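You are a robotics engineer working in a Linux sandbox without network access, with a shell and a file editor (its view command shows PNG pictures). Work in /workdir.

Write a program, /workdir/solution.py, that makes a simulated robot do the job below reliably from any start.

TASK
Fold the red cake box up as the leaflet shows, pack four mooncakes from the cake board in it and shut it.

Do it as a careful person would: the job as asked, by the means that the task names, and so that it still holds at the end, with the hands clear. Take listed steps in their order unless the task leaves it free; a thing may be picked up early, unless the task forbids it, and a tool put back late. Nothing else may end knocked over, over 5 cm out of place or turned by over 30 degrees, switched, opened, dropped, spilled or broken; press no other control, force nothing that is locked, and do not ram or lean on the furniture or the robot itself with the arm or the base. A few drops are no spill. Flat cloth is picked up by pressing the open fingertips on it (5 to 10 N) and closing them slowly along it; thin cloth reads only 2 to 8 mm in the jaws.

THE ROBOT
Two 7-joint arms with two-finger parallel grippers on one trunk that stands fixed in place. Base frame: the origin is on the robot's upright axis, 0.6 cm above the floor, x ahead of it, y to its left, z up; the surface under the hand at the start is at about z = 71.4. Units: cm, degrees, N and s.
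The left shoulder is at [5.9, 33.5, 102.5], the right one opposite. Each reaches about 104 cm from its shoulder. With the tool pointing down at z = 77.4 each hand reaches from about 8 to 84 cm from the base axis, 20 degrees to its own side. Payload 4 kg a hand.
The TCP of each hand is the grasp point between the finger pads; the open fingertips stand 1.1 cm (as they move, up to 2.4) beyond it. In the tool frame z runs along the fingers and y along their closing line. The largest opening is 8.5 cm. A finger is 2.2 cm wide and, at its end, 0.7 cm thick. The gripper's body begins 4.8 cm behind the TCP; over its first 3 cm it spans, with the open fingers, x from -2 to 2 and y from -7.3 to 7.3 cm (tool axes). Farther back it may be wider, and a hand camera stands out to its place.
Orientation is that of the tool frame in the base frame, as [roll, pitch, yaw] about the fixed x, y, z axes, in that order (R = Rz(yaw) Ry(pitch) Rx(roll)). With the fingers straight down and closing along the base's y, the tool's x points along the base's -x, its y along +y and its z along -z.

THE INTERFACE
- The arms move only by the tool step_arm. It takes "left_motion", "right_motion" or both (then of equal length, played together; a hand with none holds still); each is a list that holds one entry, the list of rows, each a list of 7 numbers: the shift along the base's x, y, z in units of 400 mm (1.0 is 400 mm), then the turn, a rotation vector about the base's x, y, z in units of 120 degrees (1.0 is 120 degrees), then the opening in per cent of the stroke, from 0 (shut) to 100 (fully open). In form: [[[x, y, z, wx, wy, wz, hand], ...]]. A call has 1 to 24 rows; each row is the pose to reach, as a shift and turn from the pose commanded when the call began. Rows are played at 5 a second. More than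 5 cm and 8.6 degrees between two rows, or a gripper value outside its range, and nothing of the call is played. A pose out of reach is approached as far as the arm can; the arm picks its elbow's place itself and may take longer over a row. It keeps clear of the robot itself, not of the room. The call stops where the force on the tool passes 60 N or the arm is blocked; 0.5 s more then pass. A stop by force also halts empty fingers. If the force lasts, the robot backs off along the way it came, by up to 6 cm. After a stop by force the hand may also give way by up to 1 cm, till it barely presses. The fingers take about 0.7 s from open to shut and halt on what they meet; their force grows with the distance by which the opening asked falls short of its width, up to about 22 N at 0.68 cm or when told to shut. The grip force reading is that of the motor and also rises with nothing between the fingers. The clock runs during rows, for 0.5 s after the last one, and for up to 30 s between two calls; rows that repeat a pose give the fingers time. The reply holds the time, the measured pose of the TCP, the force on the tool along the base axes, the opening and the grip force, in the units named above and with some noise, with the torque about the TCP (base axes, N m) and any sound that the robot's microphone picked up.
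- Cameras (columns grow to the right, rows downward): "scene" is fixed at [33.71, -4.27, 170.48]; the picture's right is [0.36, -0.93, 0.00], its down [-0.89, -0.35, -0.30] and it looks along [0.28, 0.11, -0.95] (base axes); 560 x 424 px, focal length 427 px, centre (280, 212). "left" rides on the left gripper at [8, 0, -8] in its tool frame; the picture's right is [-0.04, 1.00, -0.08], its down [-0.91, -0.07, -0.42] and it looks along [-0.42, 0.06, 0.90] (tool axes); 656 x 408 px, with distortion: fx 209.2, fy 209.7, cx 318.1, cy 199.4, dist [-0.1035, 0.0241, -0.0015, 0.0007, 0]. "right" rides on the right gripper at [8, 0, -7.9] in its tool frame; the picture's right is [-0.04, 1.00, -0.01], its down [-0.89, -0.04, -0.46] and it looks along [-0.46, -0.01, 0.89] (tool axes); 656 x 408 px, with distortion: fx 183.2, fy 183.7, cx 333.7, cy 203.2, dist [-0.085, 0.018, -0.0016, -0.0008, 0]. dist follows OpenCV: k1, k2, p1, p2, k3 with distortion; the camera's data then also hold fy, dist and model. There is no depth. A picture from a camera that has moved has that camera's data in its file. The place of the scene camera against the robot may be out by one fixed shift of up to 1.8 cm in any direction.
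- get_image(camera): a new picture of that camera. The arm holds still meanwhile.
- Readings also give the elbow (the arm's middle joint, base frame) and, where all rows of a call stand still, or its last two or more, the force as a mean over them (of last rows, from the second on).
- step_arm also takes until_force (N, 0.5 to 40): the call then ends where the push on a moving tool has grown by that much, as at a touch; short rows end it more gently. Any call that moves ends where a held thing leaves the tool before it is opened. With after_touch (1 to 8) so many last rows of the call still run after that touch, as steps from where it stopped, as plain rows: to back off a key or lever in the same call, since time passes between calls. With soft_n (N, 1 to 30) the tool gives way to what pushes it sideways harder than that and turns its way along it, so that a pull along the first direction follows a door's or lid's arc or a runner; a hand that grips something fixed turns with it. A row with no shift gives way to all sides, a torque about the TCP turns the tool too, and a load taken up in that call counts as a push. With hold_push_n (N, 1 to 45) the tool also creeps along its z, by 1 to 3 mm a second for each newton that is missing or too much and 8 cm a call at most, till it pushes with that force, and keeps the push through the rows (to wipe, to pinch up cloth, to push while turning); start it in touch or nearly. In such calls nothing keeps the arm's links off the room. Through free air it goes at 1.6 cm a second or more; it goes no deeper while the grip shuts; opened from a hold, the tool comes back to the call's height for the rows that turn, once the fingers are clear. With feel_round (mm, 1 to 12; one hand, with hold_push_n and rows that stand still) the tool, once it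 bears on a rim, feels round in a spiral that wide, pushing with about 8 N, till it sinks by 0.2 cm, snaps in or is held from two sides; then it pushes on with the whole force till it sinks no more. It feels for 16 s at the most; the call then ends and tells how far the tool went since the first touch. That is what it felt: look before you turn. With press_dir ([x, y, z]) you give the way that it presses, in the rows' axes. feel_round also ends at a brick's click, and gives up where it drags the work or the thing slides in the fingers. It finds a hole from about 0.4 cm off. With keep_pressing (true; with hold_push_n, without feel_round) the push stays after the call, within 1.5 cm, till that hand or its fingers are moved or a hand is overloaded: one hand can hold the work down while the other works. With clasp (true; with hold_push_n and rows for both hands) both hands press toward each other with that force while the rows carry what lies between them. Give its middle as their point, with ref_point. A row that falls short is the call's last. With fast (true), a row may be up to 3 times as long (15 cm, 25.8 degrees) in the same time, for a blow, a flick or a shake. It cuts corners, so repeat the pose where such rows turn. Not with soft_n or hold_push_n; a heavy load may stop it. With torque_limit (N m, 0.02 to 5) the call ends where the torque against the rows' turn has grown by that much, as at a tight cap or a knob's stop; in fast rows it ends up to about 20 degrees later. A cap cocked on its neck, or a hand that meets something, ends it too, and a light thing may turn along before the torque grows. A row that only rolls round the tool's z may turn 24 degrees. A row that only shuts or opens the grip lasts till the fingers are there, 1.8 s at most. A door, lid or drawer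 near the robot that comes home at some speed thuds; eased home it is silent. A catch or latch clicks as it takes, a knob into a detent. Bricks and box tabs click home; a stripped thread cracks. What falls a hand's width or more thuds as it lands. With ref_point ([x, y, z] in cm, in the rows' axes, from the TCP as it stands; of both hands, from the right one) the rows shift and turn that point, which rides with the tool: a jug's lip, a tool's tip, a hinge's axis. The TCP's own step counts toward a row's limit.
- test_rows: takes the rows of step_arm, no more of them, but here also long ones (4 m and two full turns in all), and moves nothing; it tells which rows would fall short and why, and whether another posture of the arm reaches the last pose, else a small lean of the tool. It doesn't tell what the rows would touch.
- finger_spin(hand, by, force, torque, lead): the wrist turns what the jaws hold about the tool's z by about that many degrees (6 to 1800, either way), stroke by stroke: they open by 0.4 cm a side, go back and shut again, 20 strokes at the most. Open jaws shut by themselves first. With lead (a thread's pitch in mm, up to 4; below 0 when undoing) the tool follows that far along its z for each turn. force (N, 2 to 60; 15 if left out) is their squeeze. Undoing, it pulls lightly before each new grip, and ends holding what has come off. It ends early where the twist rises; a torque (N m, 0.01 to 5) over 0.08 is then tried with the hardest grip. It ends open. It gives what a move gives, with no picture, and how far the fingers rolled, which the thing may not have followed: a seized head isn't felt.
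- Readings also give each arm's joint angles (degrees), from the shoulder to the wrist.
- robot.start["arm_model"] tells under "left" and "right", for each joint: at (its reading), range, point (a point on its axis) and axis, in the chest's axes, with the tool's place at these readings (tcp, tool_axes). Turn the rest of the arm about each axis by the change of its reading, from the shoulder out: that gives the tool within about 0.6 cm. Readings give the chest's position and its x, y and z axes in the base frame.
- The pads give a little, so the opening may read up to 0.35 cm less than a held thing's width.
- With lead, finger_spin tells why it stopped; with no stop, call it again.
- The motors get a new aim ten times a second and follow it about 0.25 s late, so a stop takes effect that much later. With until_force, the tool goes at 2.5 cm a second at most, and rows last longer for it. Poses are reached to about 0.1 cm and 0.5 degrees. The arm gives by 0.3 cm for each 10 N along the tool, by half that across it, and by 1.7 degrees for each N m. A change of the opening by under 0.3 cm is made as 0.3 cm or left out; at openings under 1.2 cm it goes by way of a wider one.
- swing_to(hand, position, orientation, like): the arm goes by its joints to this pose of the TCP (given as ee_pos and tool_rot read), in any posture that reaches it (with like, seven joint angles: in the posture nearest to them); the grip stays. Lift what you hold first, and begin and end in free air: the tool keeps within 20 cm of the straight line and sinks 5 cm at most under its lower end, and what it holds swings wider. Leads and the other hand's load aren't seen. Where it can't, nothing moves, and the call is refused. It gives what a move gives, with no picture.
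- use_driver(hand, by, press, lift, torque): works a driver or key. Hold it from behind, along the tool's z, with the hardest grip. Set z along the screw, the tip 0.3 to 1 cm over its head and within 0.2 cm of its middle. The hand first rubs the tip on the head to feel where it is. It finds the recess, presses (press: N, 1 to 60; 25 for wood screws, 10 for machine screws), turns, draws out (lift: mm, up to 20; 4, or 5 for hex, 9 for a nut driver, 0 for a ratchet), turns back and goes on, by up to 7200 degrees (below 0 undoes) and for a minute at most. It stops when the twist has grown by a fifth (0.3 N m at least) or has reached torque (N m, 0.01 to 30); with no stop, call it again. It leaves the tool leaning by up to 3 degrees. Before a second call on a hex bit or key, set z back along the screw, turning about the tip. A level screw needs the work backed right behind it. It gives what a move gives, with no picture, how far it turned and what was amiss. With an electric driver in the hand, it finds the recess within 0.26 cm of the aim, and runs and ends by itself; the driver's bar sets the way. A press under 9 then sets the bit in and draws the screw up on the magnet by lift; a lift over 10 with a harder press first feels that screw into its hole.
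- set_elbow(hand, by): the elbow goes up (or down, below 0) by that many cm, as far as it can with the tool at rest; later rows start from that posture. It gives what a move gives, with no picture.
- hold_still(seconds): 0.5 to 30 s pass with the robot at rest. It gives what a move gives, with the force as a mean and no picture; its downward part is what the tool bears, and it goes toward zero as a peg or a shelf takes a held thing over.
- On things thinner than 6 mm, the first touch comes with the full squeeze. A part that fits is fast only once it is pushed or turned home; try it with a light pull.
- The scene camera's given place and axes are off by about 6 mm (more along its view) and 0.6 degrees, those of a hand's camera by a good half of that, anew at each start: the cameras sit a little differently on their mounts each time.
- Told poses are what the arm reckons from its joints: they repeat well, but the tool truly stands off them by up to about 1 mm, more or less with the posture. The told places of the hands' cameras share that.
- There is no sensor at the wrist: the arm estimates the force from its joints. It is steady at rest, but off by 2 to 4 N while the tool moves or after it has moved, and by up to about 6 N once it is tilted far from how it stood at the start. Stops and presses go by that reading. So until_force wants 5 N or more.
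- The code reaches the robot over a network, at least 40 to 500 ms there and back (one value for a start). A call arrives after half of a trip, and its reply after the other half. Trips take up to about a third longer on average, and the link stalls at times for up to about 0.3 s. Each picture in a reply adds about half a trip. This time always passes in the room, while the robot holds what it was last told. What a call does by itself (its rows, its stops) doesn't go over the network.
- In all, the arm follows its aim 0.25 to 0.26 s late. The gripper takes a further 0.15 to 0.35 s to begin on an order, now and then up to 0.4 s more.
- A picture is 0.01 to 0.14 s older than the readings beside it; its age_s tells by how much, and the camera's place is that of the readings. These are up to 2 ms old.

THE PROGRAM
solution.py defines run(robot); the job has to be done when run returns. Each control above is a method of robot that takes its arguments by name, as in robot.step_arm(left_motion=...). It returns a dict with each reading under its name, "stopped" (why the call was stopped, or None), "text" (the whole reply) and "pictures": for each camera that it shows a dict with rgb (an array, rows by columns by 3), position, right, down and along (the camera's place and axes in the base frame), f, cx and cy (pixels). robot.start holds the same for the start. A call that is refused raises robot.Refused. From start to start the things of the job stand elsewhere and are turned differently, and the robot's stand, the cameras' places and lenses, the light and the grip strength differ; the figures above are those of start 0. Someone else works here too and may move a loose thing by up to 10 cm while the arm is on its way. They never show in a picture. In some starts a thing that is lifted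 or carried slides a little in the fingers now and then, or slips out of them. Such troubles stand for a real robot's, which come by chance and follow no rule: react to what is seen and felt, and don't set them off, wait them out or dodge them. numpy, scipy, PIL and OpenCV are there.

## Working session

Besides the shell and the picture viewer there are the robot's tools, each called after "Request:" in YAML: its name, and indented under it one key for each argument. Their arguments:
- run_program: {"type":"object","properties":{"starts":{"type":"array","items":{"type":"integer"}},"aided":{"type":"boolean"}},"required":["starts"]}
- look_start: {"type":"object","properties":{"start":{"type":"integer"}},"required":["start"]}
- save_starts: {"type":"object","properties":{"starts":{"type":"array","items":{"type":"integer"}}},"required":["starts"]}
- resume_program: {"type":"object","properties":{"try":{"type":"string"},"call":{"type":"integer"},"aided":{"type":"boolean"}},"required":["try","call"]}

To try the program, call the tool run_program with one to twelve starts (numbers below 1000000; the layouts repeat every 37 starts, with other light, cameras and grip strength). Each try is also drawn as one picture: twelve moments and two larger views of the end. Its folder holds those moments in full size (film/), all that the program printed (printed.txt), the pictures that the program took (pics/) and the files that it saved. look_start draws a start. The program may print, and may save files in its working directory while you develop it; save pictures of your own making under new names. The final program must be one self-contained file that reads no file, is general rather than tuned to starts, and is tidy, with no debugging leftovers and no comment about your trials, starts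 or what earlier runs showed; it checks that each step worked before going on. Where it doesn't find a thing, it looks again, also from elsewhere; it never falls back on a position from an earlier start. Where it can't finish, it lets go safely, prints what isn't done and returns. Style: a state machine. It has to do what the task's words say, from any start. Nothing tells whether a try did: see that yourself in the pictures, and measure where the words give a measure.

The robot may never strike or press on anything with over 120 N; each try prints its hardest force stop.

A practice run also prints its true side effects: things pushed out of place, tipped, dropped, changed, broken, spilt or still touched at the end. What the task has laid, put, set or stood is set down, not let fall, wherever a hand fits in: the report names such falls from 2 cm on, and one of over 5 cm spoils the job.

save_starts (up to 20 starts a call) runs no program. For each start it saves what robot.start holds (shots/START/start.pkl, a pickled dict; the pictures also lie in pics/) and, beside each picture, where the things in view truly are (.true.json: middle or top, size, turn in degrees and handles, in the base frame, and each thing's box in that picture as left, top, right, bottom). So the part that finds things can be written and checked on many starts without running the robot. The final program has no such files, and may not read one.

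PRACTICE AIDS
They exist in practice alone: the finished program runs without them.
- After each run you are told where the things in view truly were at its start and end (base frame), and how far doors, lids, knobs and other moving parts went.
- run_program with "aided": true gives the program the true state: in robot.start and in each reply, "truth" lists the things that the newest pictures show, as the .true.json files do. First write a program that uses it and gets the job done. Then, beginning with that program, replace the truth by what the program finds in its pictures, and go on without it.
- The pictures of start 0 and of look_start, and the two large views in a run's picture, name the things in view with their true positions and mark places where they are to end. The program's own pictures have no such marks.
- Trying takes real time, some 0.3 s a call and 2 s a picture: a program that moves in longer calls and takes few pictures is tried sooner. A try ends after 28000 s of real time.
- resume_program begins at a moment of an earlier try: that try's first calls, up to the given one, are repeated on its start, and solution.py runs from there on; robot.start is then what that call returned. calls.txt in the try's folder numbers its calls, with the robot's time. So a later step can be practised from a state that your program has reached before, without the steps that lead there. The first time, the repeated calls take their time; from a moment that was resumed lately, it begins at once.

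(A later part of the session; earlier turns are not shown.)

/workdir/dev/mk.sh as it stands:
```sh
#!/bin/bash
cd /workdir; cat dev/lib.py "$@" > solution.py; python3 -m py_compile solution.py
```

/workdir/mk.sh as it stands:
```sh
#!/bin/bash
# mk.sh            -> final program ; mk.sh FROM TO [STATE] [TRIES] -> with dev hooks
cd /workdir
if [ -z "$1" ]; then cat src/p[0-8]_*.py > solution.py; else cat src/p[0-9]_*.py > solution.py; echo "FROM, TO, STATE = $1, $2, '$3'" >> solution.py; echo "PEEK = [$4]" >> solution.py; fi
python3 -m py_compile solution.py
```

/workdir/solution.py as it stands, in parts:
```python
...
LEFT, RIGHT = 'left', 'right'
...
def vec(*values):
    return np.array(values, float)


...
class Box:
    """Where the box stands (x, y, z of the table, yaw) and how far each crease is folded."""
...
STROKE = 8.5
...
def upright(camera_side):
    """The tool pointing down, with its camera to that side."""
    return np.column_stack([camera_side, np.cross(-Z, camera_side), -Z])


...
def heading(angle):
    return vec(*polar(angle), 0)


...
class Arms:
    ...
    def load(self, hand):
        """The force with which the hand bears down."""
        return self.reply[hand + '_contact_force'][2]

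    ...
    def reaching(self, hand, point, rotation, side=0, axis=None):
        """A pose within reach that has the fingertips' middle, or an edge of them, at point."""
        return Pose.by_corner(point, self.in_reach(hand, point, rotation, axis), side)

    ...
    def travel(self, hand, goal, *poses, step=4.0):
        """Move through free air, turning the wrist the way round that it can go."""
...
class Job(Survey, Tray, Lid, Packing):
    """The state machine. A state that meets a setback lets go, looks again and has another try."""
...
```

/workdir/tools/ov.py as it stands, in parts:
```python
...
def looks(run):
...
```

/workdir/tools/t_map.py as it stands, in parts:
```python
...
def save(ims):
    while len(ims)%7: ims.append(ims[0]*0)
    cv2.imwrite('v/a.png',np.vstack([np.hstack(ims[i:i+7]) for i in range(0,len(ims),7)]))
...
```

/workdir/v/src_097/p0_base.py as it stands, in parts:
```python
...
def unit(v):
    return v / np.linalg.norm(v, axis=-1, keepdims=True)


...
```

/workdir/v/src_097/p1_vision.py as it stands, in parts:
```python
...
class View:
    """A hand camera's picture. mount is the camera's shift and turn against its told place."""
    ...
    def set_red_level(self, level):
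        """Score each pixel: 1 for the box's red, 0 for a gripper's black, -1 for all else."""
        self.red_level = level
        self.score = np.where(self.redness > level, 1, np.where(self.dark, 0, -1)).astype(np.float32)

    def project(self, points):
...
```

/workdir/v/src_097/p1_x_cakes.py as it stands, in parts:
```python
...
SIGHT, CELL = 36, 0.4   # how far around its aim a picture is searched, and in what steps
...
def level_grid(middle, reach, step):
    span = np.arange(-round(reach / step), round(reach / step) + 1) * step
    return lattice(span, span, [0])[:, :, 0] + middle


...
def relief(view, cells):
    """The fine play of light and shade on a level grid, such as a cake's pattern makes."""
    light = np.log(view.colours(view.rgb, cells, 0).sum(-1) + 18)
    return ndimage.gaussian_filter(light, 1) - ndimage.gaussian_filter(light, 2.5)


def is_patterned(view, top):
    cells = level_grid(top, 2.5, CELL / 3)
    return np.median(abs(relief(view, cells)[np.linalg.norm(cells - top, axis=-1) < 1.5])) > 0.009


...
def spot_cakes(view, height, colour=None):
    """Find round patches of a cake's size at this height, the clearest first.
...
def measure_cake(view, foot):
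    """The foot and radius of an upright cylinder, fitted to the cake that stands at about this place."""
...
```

View /workdir/v/a.png

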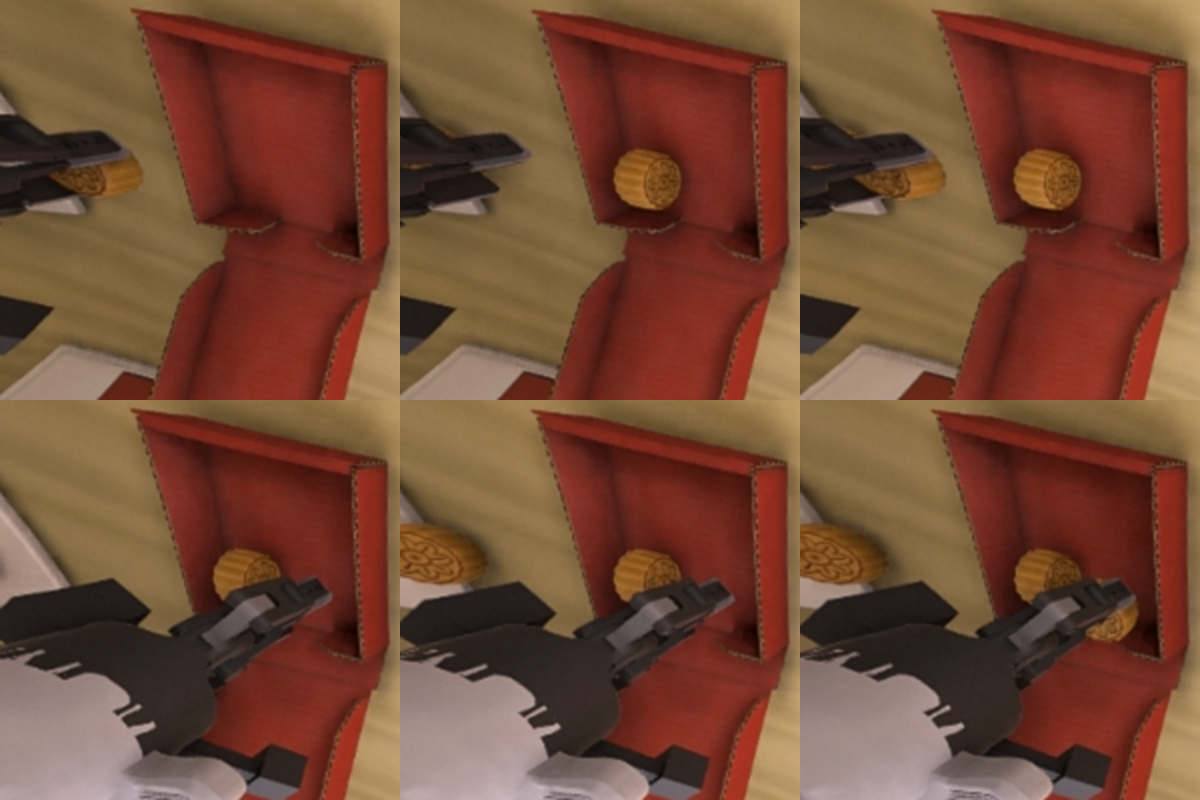

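```bash
cd /workdir && python3 - <<'EOF'
import glob,re
for d in sorted(glob.glob('runs/097_*')+glob.glob('runs/109_*')):
    s=''.join(l.split()[3][0] for l in open(d+'/calls.txt') if l[0].isdigit())
    out=[]
    for m in re.finditer(r'sh{6,7}s(h{1,8})(s{1,4}gsg(h{1,8}))?',s):
        if m.group(2): out.append(f'{len(m.group(1))}>{len(m.group(3))}')
        elif len(m.group(1))==8: out.append('x')
    print(d[5:],' '.join(out))
EOF
```

```text
097_start150 1>1 3>2 2>1
097_start151 1>1 1>1
097_start152 
097_start153 1>1 1>1 1>1 1>1
097_start154 1>1 1>1 1>1
097_start155 2>1 1>1 1>1 2>1
097_start156 1>3
097_start157 2>1 1>1 1>1
097_start158 1>1 x 2>1 x x 1>1 x
097_start159 1>1 1>1
097_start160 1>1 1>2
097_start161 x x x 1>1 x x 1>1 x x 1>1 x x x 1>1
109_start162 x 1>1 1>1 1>1 1>1
109_start163 1>1 1>1 1>2 1>1
109_start164 1>1 1>1 1>1
109_start165 1>1 1>1 1>1
109_start166 2>8 x x x 1>1 1>1 x x x x x x x x x x x x x x x x x x x x x x
109_start167 1>1 1>1 1>1
109_start168 4>1 1>1 1>1
109_start169 1>1 1>1 1>1 1>8
109_start170 1>1 1>1 1>1 1>1
109_start171 1>1 1>1 x x 1>1 1>1
109_start172 1>1 1>1 1>1
109_start173 1>1 1>1 1>1 1>1
```

```bash
cd /workdir && cp -r src v/src_109 && sed -n 1,75p src/p1_vision.py && grep get_image runs/109_start166/calls.txt | awk '$1>600 && $1<760 {printf "%s(%s) ", $1, $2}'
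```

```text
# ------------------------------------------------------------------------------------ vision

class View:
    """A hand camera's picture. mount is the camera's shift and turn against its told place."""

    def __init__(self, picture, mount):
        self.rgb = np.asarray(picture['rgb'], np.float32)
        self.told = vec(*picture['position']), vec(*(picture[k] for k in ('right', 'down', 'along')))
        self.focal = vec(picture['f'], picture['fy'])
        self.centre = vec(picture['cx'], picture['cy'])
        self.dist = k1, k2, _, _, k3 = vec(*picture['dist'])
        r2 = np.arange(0, 18, 0.1)  # the lens model folds back on itself far outside the picture
        self.widest = r2[np.minimum.accumulate(np.polyval([7 * k3, 5 * k2, 3 * k1, 1], r2)) > 0.3].max()
        self.set_mount(mount)
        red, green, blue = np.log(cv2.GaussianBlur(self.rgb, (0, 0), 0.7) + 6).transpose(2, 0, 1)
        self.chroma = np.stack([red - green, blue - green], -1)
        self.redness = self.chroma @ np.float32([1, 0.25])
        self.dark = np.maximum(red, green) < np.percentile(red, 80) - 0.85
        self.set_red_level(0.65)

    def set_mount(self, mount):
        position, axes = self.told
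        self.eye = position + mount[:3] @ axes
        self.axes = Rotation.from_rotvec(np.radians(mount[3:])).as_matrix() @ axes

    def set_red_level(self, level):
        """Score each pixel: 1 for the box's red, 0 for a gripper's black, -1 for all else."""
        self.red_level = level
        self.score = np.where(self.redness > level, 1, np.where(self.dark, 0, -1)).astype(np.float32)

    def project(self, points):
        local = (points - self.eye) @ self.axes.T
        x, y = np.moveaxis(local[..., :2] / np.maximum(local[..., 2:], 0.5), -1, 0).clip(-3, 3)
        k1, k2, p1, p2, k3 = self.dist
        r2 = np.minimum(x * x + y * y, self.widest)
        gain = 1 + r2 * (k1 + r2 * (k2 + r2 * k3))
        bent = [x * gain + 2 * p1 * x * y + p2 * (r2 + 2 * x * x),
                y * gain + 2 * p2 * x * y + p1 * (r2 + 2 * y * y)]
        return np.stack(bent, -1) * self.focal + self.centre

    def aimed_at(self, height):
        """Where the camera's axis comes down to this height."""
        return self.eye + self.axes[2] * (height - self.eye[2]) / self.axes[2, 2]

    def colours(self, image, points, outside=np.nan):
        """What an image of several channels holds where these points of the room appear."""
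        pixels = self.project(points)
        return np.stack([sample(c, pixels, outside) for c in np.moveaxis(image, -1, 0)], -1)

    def silhouette(self, box):
        mask = np.zeros(self.score.shape, np.uint8)
        for rim in box.rims(self.eye)[0]:
            cv2.fillPoly(mask, [np.round(self.project(rim) * 8).astype(np.int32)], 1, shift=3)
        return mask.astype(np.float32)

    def outline(self, box):
        """The model's rim points that lie on its silhouette: index, pixel and outward normal."""
        points, directions = map(np.vstack, box.rims(self.eye))
        pixels = self.project(points)
        normals = unit(self.project(points + 0.05 * directions) - pixels + 1e-9)[:, ::-1] * (1, -1)
        steps = vec(-8, -2.5, 2.5, 8)[:, None, None]
        covered = sample(self.silhouette(box), pixels + steps * normals, np.nan)
        step = covered[:2].mean(0) - covered[2:].mean(0)
        index = np.flatnonzero(abs(step) > 0.8)
        return index, pixels[index], normals[index] * np.sign(step[index, None])

    def match_edges(self, box, span):
        """Pair the model's outline with the nearest red edges, up to span pixels away.

        Gives index, edge pixel and normal of each pair, and how many points lie in plain sight.
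        """
        index, pixels, normals = self.outline(box)
        steps = np.arange(-span - 3, span + 4.0)
        lines = pixels[:, None] + steps[:, None] * normals[:, None]
        over = sample(self.redness, lines, np.nan) - self.red_level
626(1022.2) 628(1024.9) 634(1033.0) 636(1035.0) 638(1038.3) 640(1043.3) 642(1045.1) 722(1152.0) 724(1154.8) 730(1162.2) 732(1164.2) 734(1167.5) 736(1172.4) 738(1174.3) 
```

```bash
cd /workdir && cat src/p[0-8]_*.py > solution.py && cat >> solution.py <<'EOF'
import pickle
def run(robot):
    job = Job(robot); d, b, t, n = pickle.load(open('/workdir/runs/110_start166/state19.pkl', 'rb')); vars(job).update(d); job.box = Box(**b)
    arms = job.arms; shots = []
    def shot(point, az):
        arms.travel(RIGHT, arms.reaching(RIGHT, point, upright(heading(az)))._replace(gap=STROKE))
        rep = robot.get_image(camera=RIGHT); t = rep['truth']; t = t.get('things', t) if isinstance(t, dict) else t
        shots.append((rep['pictures'][RIGHT], [q for q in t if q['name'] == 'mooncake']))
    c = vec(56.2, 3.0, 74.7)
    for az in (135, 90, 45, 0, -45, -90):
        shot(c + 9 * Z, az)
        if abs(az) == 90: shot(c + 5 * Z + 5 * heading(az), az); shot(c + 16 * Z - 6 * heading(az), az)
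    shot(vec(59.4, -16.7, 83), 0); shot(vec(62, -18, 94), 180); shot(vec(70, -6, 94), 180)
    pickle.dump((shots, job.mounts, job.red_levels, b), open('shots.pkl', 'wb')); print(shots[0][1][0]); print(' ' * 3000)
EOF
```

```text
(no output)
```

Request:
resume_program:
  try: "109_start166"
  call: 731
  aided: true

```text
start 166: the program ran to its end; ended at 1194 s after 27 calls; force stops 0; side effects: mooncake was let fall 2 cm into its place; mooncake was let fall 3 cm into its place; picture: runs/111_start166/film.png
truly, at the start (base frame, cm): red cake box middle [55.1, 5.8, 72.1], turned -116.0 degrees; mooncake middle [64.8, -29.5, 74.4], turned -26.0 degrees; red cake box inside top [55.2, 5.8, 72.3], turned -116.0 degrees; mooncake middle [53.8, -31.3, 74.4], turned 52.0 degrees; mooncake middle [61.1, -22.9, 74.4], turned 24.0 degrees; mooncake middle [51.8, -24.7, 74.4], turned 12.0 degrees; cake board middle [58.1, -27.1, 72.6], turned 9.0 degrees; red cake box front wall middle [45.8, 10.5, 72.1], turned to -0.0 degrees (shut 90.0, open 0.0); red cake box left side middle [59.5, 14.6, 72.1], turned to 0.0 degrees (shut 90.0, open 0.0); red cake box right side middle [50.7, -2.9, 72.1], turned to 0.0 degrees (shut 90.0, open 0.0); red cake box wall top middle [43.6, 11.6, 72.1], turned to -0.0 degrees (shut 90.0, open 0.0); red cake box back wall middle [64.3, 1.2, 72.1], turned to -0.0 degrees (shut 90.0, open 0.0); red cake box left front ear middle [50.0, 19.3, 72.1], turned to -0.0 degrees (shut 90.0, open 0.0); red cake box inner wall middle [41.4, 12.7, 72.1], turned to 0.0 degrees (shut 90.0, open 0.0); red cake box right front ear middle [41.3, 1.8, 72.1], turned to -0.0 degrees (shut 90.0, open 0.0); red cake box left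 back ear middle [68.6, 10.0, 72.1], turned to 0.0 degrees (shut 90.0, open 0.0)
truly, at the end (base frame, cm): red cake box middle [52.8, 6.2, 72.1], turned -89.0 degrees; mooncake middle [56.2, 3.0, 74.7], turned 2.0 degrees; red cake box inside top [53.0, 6.2, 72.3], turned -89.0 degrees; mooncake middle [59.4, -16.6, 74.1], turned 9.0 degrees; mooncake middle [56.3, 9.6, 73.6], turned 57.0 degrees; mooncake middle [49.8, 9.4, 73.6], turned -27.0 degrees; red cake box right lid wing middle [70.1, -0.6, 80.7], turned to 91.4 degrees (shut 90.0, open 0.0); red cake box lid flap middle [77.1, 6.7, 85.3], turned to 45.1 degrees (shut 90.0, open 0.0); red cake box lid middle [70.6, 6.6, 79.2], turned to -0.2 degrees (shut 90.0, open 0.0); red cake box right back ear middle [60.7, 1.2, 74.3], turned to 89.8 degrees (shut 90.0, open 0.0); red cake box left lid wing middle [69.8, 13.7, 80.7], turned to 91.6 degrees (shut 90.0, open 0.0); red cake box back wall middle [62.7, 6.4, 73.4], turned to 36.1 degrees (shut 90.0, open 0.0); red cake box right side middle [53.0, -1.4, 74.3], turned to 89.6 degrees (shut 90.0, open 0.0); red cake box left back ear middle [60.5, 11.6, 74.3], turned to 90.9 degrees (shut 90.0, open 0.0); cake box leaflet middle [97.1, -6.8, 85.3], turned -96.0 degrees; red cake box right front ear middle [45.1, 1.1, 74.3], turned to 89.5 degrees (shut 90.0, open 0.0)
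truly, parts that move: red cake box front wall turns from 90 (shut) to 0 (open) degrees: -0 at the start, -0 to 90.7 on the way, 89.3 at the end; red cake box left side turns from 90 (shut) to 0 (open) degrees: 0 at the start, 0 to 154.4 on the way, 89.9 at the end; red cake box right side turns from 90 (shut) to 0 (open) degrees: 0 at the start, 0 to 155.4 on the way, 89.6 at the end; red cake box wall top turns from 90 (shut) to 0 (open) degrees: -0 at the start, -0 to 93.8 on the way, 89.9 at the end; red cake box back wall turns from 90 (shut) to 0 (open) degrees: -0 at the start, -0.6 to 81.2 on the way, 36.1 at the end; red cake box left front ear turns from 90 (shut) to 0 (open) degrees: -0 at the start, -58 to 158.5 on the way, 89.5 at the end; red cake box inner wall turns from 90 (shut) to 0 (open) degrees: 0 at the start, 0 to 135.5 on the way, 89.1 at the end; red cake box right front ear turns from 90 (shut) to 0 (open) degrees: -0 at the start, -61.4 to 156.8 on the way, 89.5 at the end
```

```bash
cd /workdir && cat > tools/rim.py <<'EOF'
import pickle,glob
exec(''.join(open(f).read() for f in sorted(glob.glob('/workdir/src/p[0-8]_*.py'))))
from PIL import Image
np.set_printoptions(precision=2,suppress=True)
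shots,mounts,levels,b=pickle.load(open('/workdir/runs/111_start166/shots.pkl','rb'))
d=pickle.load(open('/workdir/runs/110_start166/looks.pkl','rb'))
colour=[e['sample'] for e in d if e.get('sample')][0][1]
def flutes(view, middle):
    cells = level_grid(middle, 2.5, CELL / 3)
    slopes = np.stack(np.gradient(relief(view, cells)), -1)[np.linalg.norm(cells - middle, axis=-1) < 1.2]
    _, spread, axes = np.linalg.svd(unit(slopes + 1e-9), full_matrices=False)
    return spread[0]/spread[1], axes[1]
im=Image.new('RGB',(1200,480))
for i,(p,T) in enumerate(shots):
    v=View(p,mounts['right']); v.set_red_level(levels['right'])
    out=[]
    for patch in spot_cakes(v,b['z']+2.5,colour):
        t=min(T,key=lambda q:np.linalg.norm(q['centre'][:2]-patch.place[:2]))
        k,a=flutes(v,patch.place); f,r=measure_cake(v,vec(*patch.place[:2],b['z']+0.3))
        out.append(f"z{t['centre'][2]-b['z']:.1f} e{np.round(patch.place[:2]-t['centre'][:2],1)} k{k:.1f} a{np.degrees(np.arctan2(a[1],a[0]))%180:.0f} r{r:.1f} {int(patch.patterned)}")
    c=vec(56.2,3,74.7)
    print(i,' | '.join(sorted(out)), [int(is_patterned(v,c+s*1.3*Y+0.5*Z)) for s in (1,-1)])
    if i<10:
        x,y=v.project(c).astype(int); im.paste(Image.fromarray(np.asarray(p['rgb'],np.uint8)).crop((x-50,y-50,x+50,y+50)).resize((240,240),Image.LANCZOS),(i%5*240,i//5*240))
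im.save('/workdir/v/a.png')
EOF
python3 tools/rim.py; head -1 runs/111_start166/printed.txt | cut -c1-400
```

```text
0 z1.7 e[-0.  -0.1] k1.0 a15 r2.4 1 | z1.7 e[0.2 0.2] k1.1 a143 r2.4 1 | z2.8 e[ 0.5 -0.4] k1.6 a94 r2.3 1 [1, 1]
1 z1.7 e[ 0.1 -0.2] k1.1 a179 r2.4 1 | z1.7 e[ 0.4 -0.1] k1.1 a154 r2.4 1 | z2.2 e[0.2 1.4] k1.1 a1 r2.2 1 | z2.8 e[ 0.3 -0.6] k1.2 a106 r2.4 1 [1, 1]
2 z1.7 e[0.3 0.2] k1.1 a31 r2.3 1 | z1.7 e[0.5 0.2] k1.1 a145 r2.3 1 | z2.2 e[0.  3.2] k1.4 a94 r2.2 1 | z2.8 e[ 0.4 -0.4] k1.2 a7 r2.6 1 [1, 1]
3 z1.7 e[ 0.  -0.1] k1.1 a162 r2.4 1 | z1.7 e[ 0.2 -0.1] k1.1 a146 r2.4 1 | z2.2 e[0.2 0.5] k1.0 a21 r2.1 1 | z2.8 e[ 0.2 -0.3] k1.3 a87 r2.3 1 [1, 1]
4 z1.7 e[ 0.4 -0. ] k1.2 a159 r2.4 1 | z1.7 e[ 0.5 -0.2] k1.0 a144 r2.3 1 | z2.8 e[-0.  -0.6] k1.2 a96 r2.3 1 [1, 1]
5 z1.7 e[ 0.5 -0.4] k1.1 a161 r2.3 1 | z1.7 e[ 0.8 -0.5] k1.1 a166 r2.3 1 | z2.2 e[0.6 1.1] k1.1 a166 r2.2 1 | z2.8 e[-0.3 -0.3] k1.4 a97 r2.1 1 [1, 1]
6 z1.7 e[ 0.2 -0.3] k1.1 a2 r2.3 1 | z1.7 e[ 0.2 -0.4] k1.1 a1 r2.3 1 | z2.8 e[-0.4  0.2] k1.5 a86 r2.4 1 [1, 1]
7 z1.7 e[ 0.1 -0.3] k1.2 a162 r2.3 1 | z1.7 e[0.1 0. ] k1.1 a154 r2.3 1 | z2.8 e[-0.   0.5] k1.4 a95 r2.4 1 [1, 1]
8 z1.7 e[-0.1 -0.1] k1.1 a103 r2.5 1 | z1.7 e[-0.2  0.6] k1.1 a159 r2.3 1 | z2.8 e[0. 2.] k1.6 a91 r2.5 1 [1, 1]
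9 z1.7 e[-0.   0.1] k1.2 a166 r2.4 1 | z1.7 e[0.2 0.1] k1.1 a149 r2.4 1 | z2.8 e[0.  0.1] k1.4 a85 r2.2 1 [1, 1]
10 z1.7 e[-0.4  0.1] k1.2 a160 r2.2 1 | z1.7 e[0.  0.4] k1.1 a156 r2.0 1 | z2.2 e[ 0.3 -0.2] k1.1 a173 r2.2 1 | z2.8 e[0.3 0.1] k1.2 a111 r2.4 1 [1, 1]
11 z1.7 e[-0.1 -0.4] k1.1 a4 r2.2 1 | z1.7 e[-0.2 -0.5] k1.1 a3 r2.1 1 | z2.2 e[0.1 0.1] k1.1 a167 r2.3 1 | z2.8 e[0.  0.6] k1.2 a90 r2.6 1 [1, 1]
12 z1.7 e[ 0.1 -0.2] k1.1 a166 r2.3 1 | z2.2 e[0.1 0.3] k1.1 a142 r2.1 1 | z2.8 e[-0.1  0.2] k1.3 a87 r2.7 1 [1, 1]
{'name': 'mooncake', 'centre': [56.2, 3.0, 74.7], 'size': [4.9, 4.9, 2.6], 'yaw': 2.0, 'tilt': 90, 'foot_top_z': [71.9, 77.6]}
```

View /workdir/v/a.png

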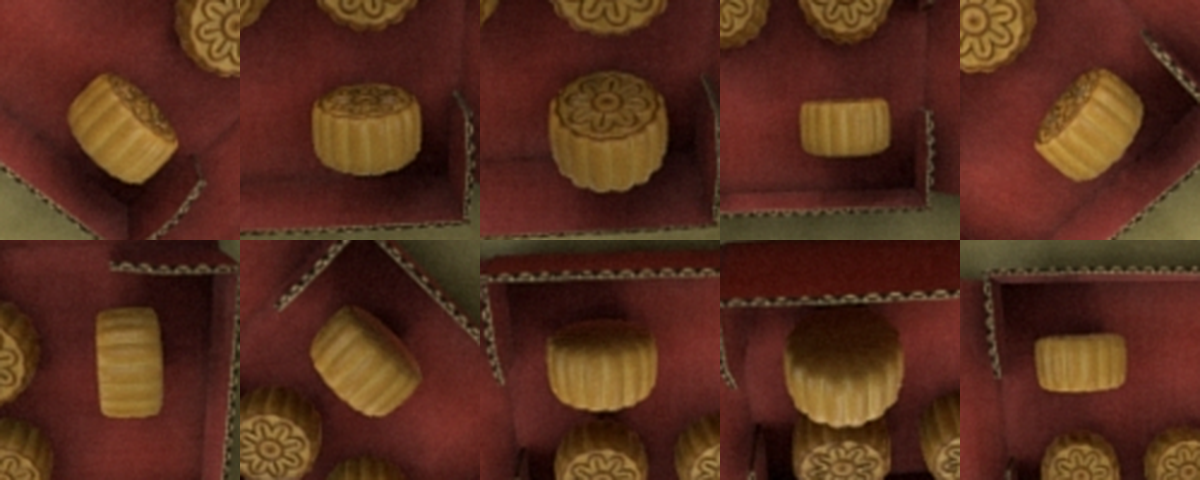

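```bash
cd /workdir && ./mk.sh && diff solution.py v/final_109.py && echo same && wc -l solution.py && cat src/p7_pack.py
```

```text
same
1654 solution.py
class Packing(Workplace):
    """The state that packs the cakes, one at a time, with the right hand."""

    SLOTS = vec((-3.2, 3.5), (3.2, 3.5), (-3.2, -2.95), (3.2, -2.95))
    WALLS = along_outline([(-7.5, -7.3), (7.5, -7.3), (7.5, 7.7), (-7.5, 7.7)], 0.5)[0]
    CAKE_LOOKOUTS = ((62, -18), (50, -20), (70, -6), (42, -6), (62, -28))
    NOTCH = 0.04
    LIGHT_GRIP, FIRM_GRIP = 0.65, 2.5   # N
    sample_cake = None
    rounds = 0

    def in_box(self, point):
        return np.all(abs((point - self.box.origin) @ self.box.axes[:, :2]) < SIDE_X)

    def see_cakes(self):
        """The cakes that the right hand's camera shows, wherever they stand.

        One that is not clearly on the board gets a height that suits both board and table.
        """
        view, table_z = self.view(RIGHT), self.box['z']
        height = table_z + BOARD + CAKE_HEIGHT / 2
        self.sample_cake = self.sample_cake or typical_cake(view, height)
        if not self.sample_cake:
            return []
        board, cakes = np.median(self.sample_cake.surroundings, 0), []
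        for patch in spot_cakes(view, height, self.sample_cake.colour):
            on_board = np.mean(np.linalg.norm(patch.surroundings - board, axis=1) < 0.15) > 0.45
            base = CARD if self.in_box(patch.place) else BOARD if on_board else 0.6 * BOARD
            doubts = 0.5 * (not on_board) + 5 * (not patch.patterned)
            cakes.append(Cake(*measure_cake(view, vec(*patch.place[:2], table_z + base)), doubts))
        return cakes

    def search_cakes(self):
        """Cakes outside the box. Those that show no pattern count only when there are no others."""
        sightings = []
        for x, y in self.CAKE_LOOKOUTS:
            self.arms.travel(RIGHT, self.arms.reaching(RIGHT, vec(x, y, self.box['z'] + 22), upright(-X)))
            cakes = [cake for cake in self.see_cakes() if not self.in_box(cake.foot)]
            if any(cake.doubts < 1 for cake in cakes):
                return cakes
            sightings += cakes
        require(sightings, 'there is no further cake in sight')
        return [max(sightings, key=lambda a: sum(np.linalg.norm(a.foot - b.foot) < 1.2 for b in sightings))]

    def look_into_box(self):
        """The free slots, the cakes in the box, and those of them that are off the slots."""
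        self.park(LEFT)
        box = self.look(LEFT)
        if not self.sample_cake:
            return self.SLOTS, [], []
        self.arms.travel(RIGHT, self.arms.reaching(RIGHT, box.point(4, 0, 17), upright(-box.ex)))
        cakes = [cake for cake in self.see_cakes() if self.in_box(cake.foot)]
        slots = placed(self.SLOTS, box.pose)[0]
        distances = np.array([np.linalg.norm(slots - cake.foot[:2], axis=1) for cake in cakes]).reshape(-1, 4)
        seated = distances < 1.3
        return self.SLOTS[~seated.any(0)], cakes, [c for c, s in zip(cakes, seated.any(1)) if not s]

    def finger_room(self, cake, cakes, rotation):
        """How far the fingers, on either side of a cake, are from the other cakes and the walls."""
        rims = [other.foot[:2] + CAKE_RADIUS * ROUND for other in cakes if other is not cake]
        obstacles = np.vstack([placed(self.WALLS, self.box.pose)[0], *rims])
        fingers = cake.foot + lattice([0], vec(-1, 1) * (CAKE_RADIUS + 1.2), [0, -2]).reshape(-1, 3) @ rotation.T
        return np.linalg.norm(fingers[:, None, :2] - obstacles, axis=-1).min()

    def plan_grip(self, cake, cakes):
        """The awkwardness and rotation of the best grip on a cake: pads level, fingers clear."""
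        def rated(azimuth, level):
            above, plumb = cake.foot + 9 * Z, upright(heading(azimuth))
            rotation = self.arms.in_reach(RIGHT, above, plumb, plumb[:, 1]) if level else plumb
            rotation = self.arms.in_reach(RIGHT, above, rotation)
            faults = vec(max(2.8 - self.finger_room(cake, cakes, rotation), 0), *rotation[2, :2] * (2, 6))
            return faults @ faults + abs(azimuth - 45) / 300, rotation

        return min((rated(azimuth, level) for azimuth in range(-45, 136, 10) for level in (False, True)), key=first)

    def around(self, foot, rotation, gap):
        """The pose that has the pads beside a cake which stands at foot; leaning fingers stay higher."""
        height = CAKE_HEIGHT / 2 + abs(rotation[2, :2]) @ (0.6, 0.8)
        return Pose(foot + height * Z + 0.5 * rotation[:, 2], rotation, gap)

    def come_over(self, cake, cakes):
        """Bring the open fingers to just over a cake, looking on the way whether all is as it was."""
        for _ in range(TRIES):
            rotation = self.plan_grip(cake, cakes)[1]
            room = min(self.finger_room(cake, cakes, rotation), 2)
            for above, gap in (9 * Z, STROKE), (3.5 * rotation[:, 2] / rotation[2, 2], 6.5):
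                before = cake.foot
                self.arms.travel(RIGHT, self.around(before + above, rotation, gap))
                cakes = self.see_cakes()
                require(cakes, 'the cake has gone')
                cake = min(cakes, key=lambda c: np.linalg.norm(c.foot - before))
                if np.linalg.norm(cake.foot - before) > 1.5 or self.finger_room(cake, cakes, rotation) < room - 0.6:
                    break
            else:
                return cake._replace(foot=(cake.foot + before) / 2), rotation
        raise Setback('the cake does not stay in its place')

    def squeezes(self, count):
        """Readings of the right hand's grip force, each taken at rest."""
        for _ in range(count):
            self.arms.wait(0.5)
            yield self.arms.squeeze(RIGHT)

    def touch(self):
        """The right hand's grip force, or 0 where it is too faint to tell."""
        force = np.mean([*self.squeezes(5)]) if any(force > 0.25 for force in self.squeezes(2)) else 0
        return force if force > 0.33 else 0

    def take_cake(self, choice, cakes):
        """Close the fingers, little by little, on the handiest cake of choice, till they can lift it.

        A soft cake gives way rather than push back, so two faint touches count as one light grip.
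        """
        def awkwardness(cake):
            return cake.doubts + self.plan_grip(cake, cakes)[0] + np.linalg.norm(cake.foot - origin) / 40

        arms, origin = self.arms, self.box.origin
        cake, rotation = self.come_over(min(choice, key=awkwardness), cakes)
        width = np.clip(2 * cake.radius + 0.65, 5, 5.5)
        grip = self.around(cake.foot, rotation, width)
        wide = grip.opened(width + 1.2)
        arms.travel(RIGHT, wide.shifted(-3.5 * rotation[:, 2]), wide, step=0.8)
        felt = 0
        for gap in np.arange(width + 0.3, width - 1.3, -self.NOTCH):
            arms.move(RIGHT, grip.opened(gap + 0.5), grip.opened(gap), dwell=2)
            force = self.touch()
            felt += force
            if force and felt > self.LIGHT_GRIP:
                if self.comes_along():
                    return cake, grip.opened(gap)
                require(force < self.FIRM_GRIP, 'the cake slips out of a firm grip')
                arms.grip(RIGHT, wide.gap, dwell=4)
                arms.travel(RIGHT, wide, step=0.8)
        raise Setback('there is no cake between the fingers')

    def check_hold(self):
        if not any(force > 0.3 for force in self.squeezes(8)):
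            raise Slipped('the cake is not between the fingers')

    def comes_along(self):
        """Lift the hand a little and tell whether the cake is still in it."""
        try:
            self.arms.move(RIGHT, self.arms.aim[RIGHT].shifted(2.4 * Z), step=0.8, dwell=5, carrying=True)
            self.check_hold()
        except Slipped:
            return False
        return True

    def carry_in(self, cake, slot):
        """Carry the cake low over the table, lift it over the wall and set it down in the slot."""
        arms = self.arms
        _, taken, gap = arms.aim[RIGHT]
        rotation = arms.in_reach(RIGHT, self.box.point(*slot, 4), upright(unit(self.box.ey - self.box.ex)))
        dip = CAKE_RADIUS * np.linalg.norm((rotation @ taken[2])[:2])

        def over(x, y, z, wider=0):
            return self.around(self.box.point(x, y, z), rotation, gap + wider)

        if self.in_box(cake.foot):
            arms.move(RIGHT, arms.aim[RIGHT].shifted(1.2 * Z), over(*slot, 4), step=1, carrying=True)
        else:
            lifted = self.around(vec(*cake.foot[:2], self.box['z'] + 4.8), taken, gap)
            arms.move(RIGHT, lifted, over(13, slot[1], 4.8 + dip), step=2, carrying=True)
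            before = self.look(LEFT).origin
            high = 5.3 + dip + before[2] + BOARD - cake.foot[2]
            arms.move(RIGHT, over(11, slot[1], high), over(4, slot[1], high), over(*slot, high - 1),
                      step=2, carrying=True)
            require(np.linalg.norm(self.look(LEFT).origin - before) < 1.5, 'the box has been moved')
        self.check_hold()
        arms.move(RIGHT, over(*slot, CARD - 0.1), step=0.6, dwell=1)
        arms.move(RIGHT, over(*slot, CARD - 0.1, 0.8), dwell=3)
        arms.move(RIGHT, arms.aim[RIGHT].shifted(-8 * rotation[:, 2]), step=1.5)

    def put_back(self, grip):
        above = (pose.shifted((self.box['z'] + 7 - pose.tip[2]) * Z) for pose in (self.arms.aim[RIGHT], grip))
        self.arms.move(RIGHT, *above, grip, step=1)

    def pack_cakes(self):
        free, inside, astray = self.look_into_box()
        if not len(free):
            return None
        self.rounds += 1
        require(self.rounds <= 3 * len(self.SLOTS), 'the cakes do not get into their places')
        cakes = inside if astray else self.search_cakes()
        cake, grip = self.take_cake(astray or cakes, cakes)
        try:
            self.carry_in(cake, free[0])
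        except Setback as trouble:
            if not isinstance(trouble, Slipped):
                self.put_back(grip)
            raise
        return AGAIN
```

```bash
cd /workdir && cat src/p1_x_cakes.py && cat src/p8_run.py
```

```text
CAKE_RADIUS, CAKE_HEIGHT, BOARD = 2.5, 2.6, 1.2
SIGHT, CELL = 36, 0.4   # how far around its aim a picture is searched, and in what steps
ROUND = polar(np.arange(0, 360, 15)).T
Cake = collections.namedtuple('Cake', 'foot radius doubts')
Patch = collections.namedtuple('Patch', 'place colour surroundings patterned')


def colour_gap(a, b):
    """How unlike two cake colours are; their blue is faint, and counts for less."""
    return np.linalg.norm((a - b) * (1, 0.6), axis=-1)


def level_grid(middle, reach, step):
    span = np.arange(-round(reach / step), round(reach / step) + 1) * step
    return lattice(span, span, [0])[:, :, 0] + middle


def ring(grid, radius):
    """For each cell of a grid, the values that lie on a circle around it."""
    return np.array([np.roll(grid, step, (0, 1)) for step in np.round(ROUND * radius / CELL).astype(int)])


def relief(view, cells):
    """The fine play of light and shade on a level grid, such as a cake's pattern makes."""
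    light = np.log(view.colours(view.rgb, cells, 0).sum(-1) + 18)
    return ndimage.gaussian_filter(light, 1) - ndimage.gaussian_filter(light, 2.5)


def is_patterned(view, top):
    cells = level_grid(top, 2.5, CELL / 3)
    return np.median(abs(relief(view, cells)[np.linalg.norm(cells - top, axis=-1) < 1.5])) > 0.009


def rate_tops(view, middle, colour):
    """Rate each cell as the middle of a cake's top by its pattern, which shows even on wood of its colour."""
    cells = level_grid(middle, SIGHT, CELL / 3)
    slopes = np.stack(np.gradient(relief(view, cells)), -1) @ polar(np.arange(0, 180, 30))
    busy = ndimage.gaussian_filter(abs(slopes), (3, 3, 0)).min(-1)
    chroma = ndimage.gaussian_filter(view.colours(view.chroma, cells, 9), (2, 2, 0))
    like = (np.clip(busy / 0.005 - 1, 0, 1) * np.clip(2 - colour_gap(chroma, colour) / 0.15, 0, 1))[::3, ::3]
    return ndimage.uniform_filter(like, 9) - np.median(ring(like, 3.7), 0)


def spot_cakes(view, height, colour=None):
    """Find round patches of a cake's size at this height, the clearest first.

    With no colour given, a patch has to be golden brown against something pale.
    """
    middle, to_top = view.aimed_at(height), CAKE_HEIGHT / 2 * Z
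    cells = level_grid(middle, SIGHT, CELL)
    chroma = view.colours(view.chroma, cells)

    def unlike(a, b):
        return np.clip(np.linalg.norm(a - b, axis=-1) / 0.2 - 0.5, 0, 1)

    inner, outer = ring(chroma, 1.6), ring(chroma, 3.7)
    own = np.median(inner, 0)
    score = unlike(outer, own).mean(0) - unlike(inner, own).mean(0) / 3
    score -= ndimage.uniform_filter(1 - abs(sample(view.score, view.project(cells), order=0)), 18) / 2
    if colour is None:
        redder, bluer = np.moveaxis(own - outer, -1, 0)
        pale = np.clip(np.minimum(redder, -2 * bluer - redder) / 0.2, 0, 1).mean(0)
        score -= np.maximum(0.8 - pale, 0) / 2
    else:
        score -= np.maximum(colour_gap(own, colour) - 0.12, 0)
        score = np.maximum(score, rate_tops(view, middle + to_top, colour) - 0.03)
    score, found = np.nan_to_num(score), []
    while score.max() > 0.8:
        i, j = np.unravel_index(score.argmax(), score.shape)
        near = np.linalg.norm(cells - cells[i, j], axis=-1) < 4
        place = cells[near & (score > score[i, j] - 0.1)].mean(0)
        found.append(Patch(place, own[i, j], outer[:, i, j], is_patterned(view, place + to_top)))
        score[near] = 0
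    return found


def typical_cake(view, height):
    """A patch to tell cakes by: the clearest that bears a pattern and has its like near it."""
    patches = [patch for patch in spot_cakes(view, height) if patch.patterned]

    def alike(a, b):
        return a is not b and colour_gap(a.colour, b.colour) < 0.15 and np.linalg.norm(a.place - b.place) < 18

    return next((a for a in patches if any(alike(a, b) for b in patches)), None)


def measure_cake(view, foot):
    """The foot and radius of an upright cylinder, fitted to the cake that stands at about this place."""
    radius, steps = CAKE_RADIUS, np.arange(-1.2, 1.21, 0.05)
    spokes = np.column_stack([polar(np.arange(0, 360, 5)).T, np.zeros(72)])
    terms = np.column_stack([spokes[:, :2], np.ones(72)])
    for _ in range(3):
        rim = foot + radius * spokes
        rim[:, 2] += CAKE_HEIGHT * (((rim - view.eye) * spokes).sum(1) > 0)
        chroma = view.colours(view.chroma, rim[:, None] + steps[:, None] * spokes[:, None], 0)
        slope = np.linalg.norm(ndimage.gaussian_filter(chroma, (1, 2, 0), order=(0, 1, 0)), axis=-1)
        offsets, weights = steps[(slope / (1 + steps ** 2)).argmax(1)], slope.max(1) / slope.max()
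        shift = optimize.least_squares(lambda p: weights * (terms @ p - offsets), np.zeros(3),
                                       loss='soft_l1', f_scale=0.05).x
        foot, radius = foot + vec(*shift[:2], 0), radius + shift[2]
    return foot, radius


class Job(Survey, Tray, Lid, Packing):
    """The state machine. A state that meets a setback lets go, looks again and has another try."""

    def states(self):
        return {
            'find the box': self.find_box,
            'feel the table': self.feel_table,
            'map the table': self.map_table,
            'fold one side up': self.fold_first_side,
            'turn the box to the hands': partial(self.slide_box, FOR_WALLS, FOR_FRONT, FOR_LID),
            'fold the other side up': self.fold_second_side,
            'fold the right front ear in': partial(self.fold_ear, RIGHT, 'front'),
            'fold the right back ear in': partial(self.fold_ear, RIGHT, 'back'),
            'fold the left front ear in': partial(self.fold_ear, LEFT, 'front'),
            'fold the left back ear in': partial(self.fold_ear, LEFT, 'back'),
            'make room for the front': partial(self.slide_box, FOR_FRONT, FOR_LID),
            'fold the front wall up': self.fold_front,
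            'roll the inner wall in': self.roll_inner_wall,
            'make room for the lid': partial(self.slide_box, FOR_LID, FOR_PACKING),
            'raise the lid': self.raise_lid,
            'fold the left wing in': partial(self.fold_wing, LEFT),
            'fold the right wing in': partial(self.fold_wing, RIGHT),
            'fold the flap': self.fold_flap,
            'bring the box to the cakes': partial(self.slide_box, FOR_PACKING),
            'pack the cakes': self.pack_cakes,
            'shut the lid': self.shut_lid,
        }

    def run(self):
        actions = self.states()
        order = [*actions, DONE]
        state, setbacks = order[0], 0
        while state != DONE:
            try:
                if self.in_work:
                    self.inspect()
                if actions[state]() != AGAIN:
                    state = order[order.index(state) + 1]
                setbacks, self.in_work = 0, {}
            except (Setback, self.robot.Refused) as trouble:
                print(f'Setback at "{state}": {trouble}')
                self.let_go()
                setbacks += 1
                if setbacks == TRIES:
                    print('Not done:', '; '.join(order[order.index(state):-1]))
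                    return
        print('The box is folded, packed and shut.')


def run(robot):
    Job(robot).run()
```

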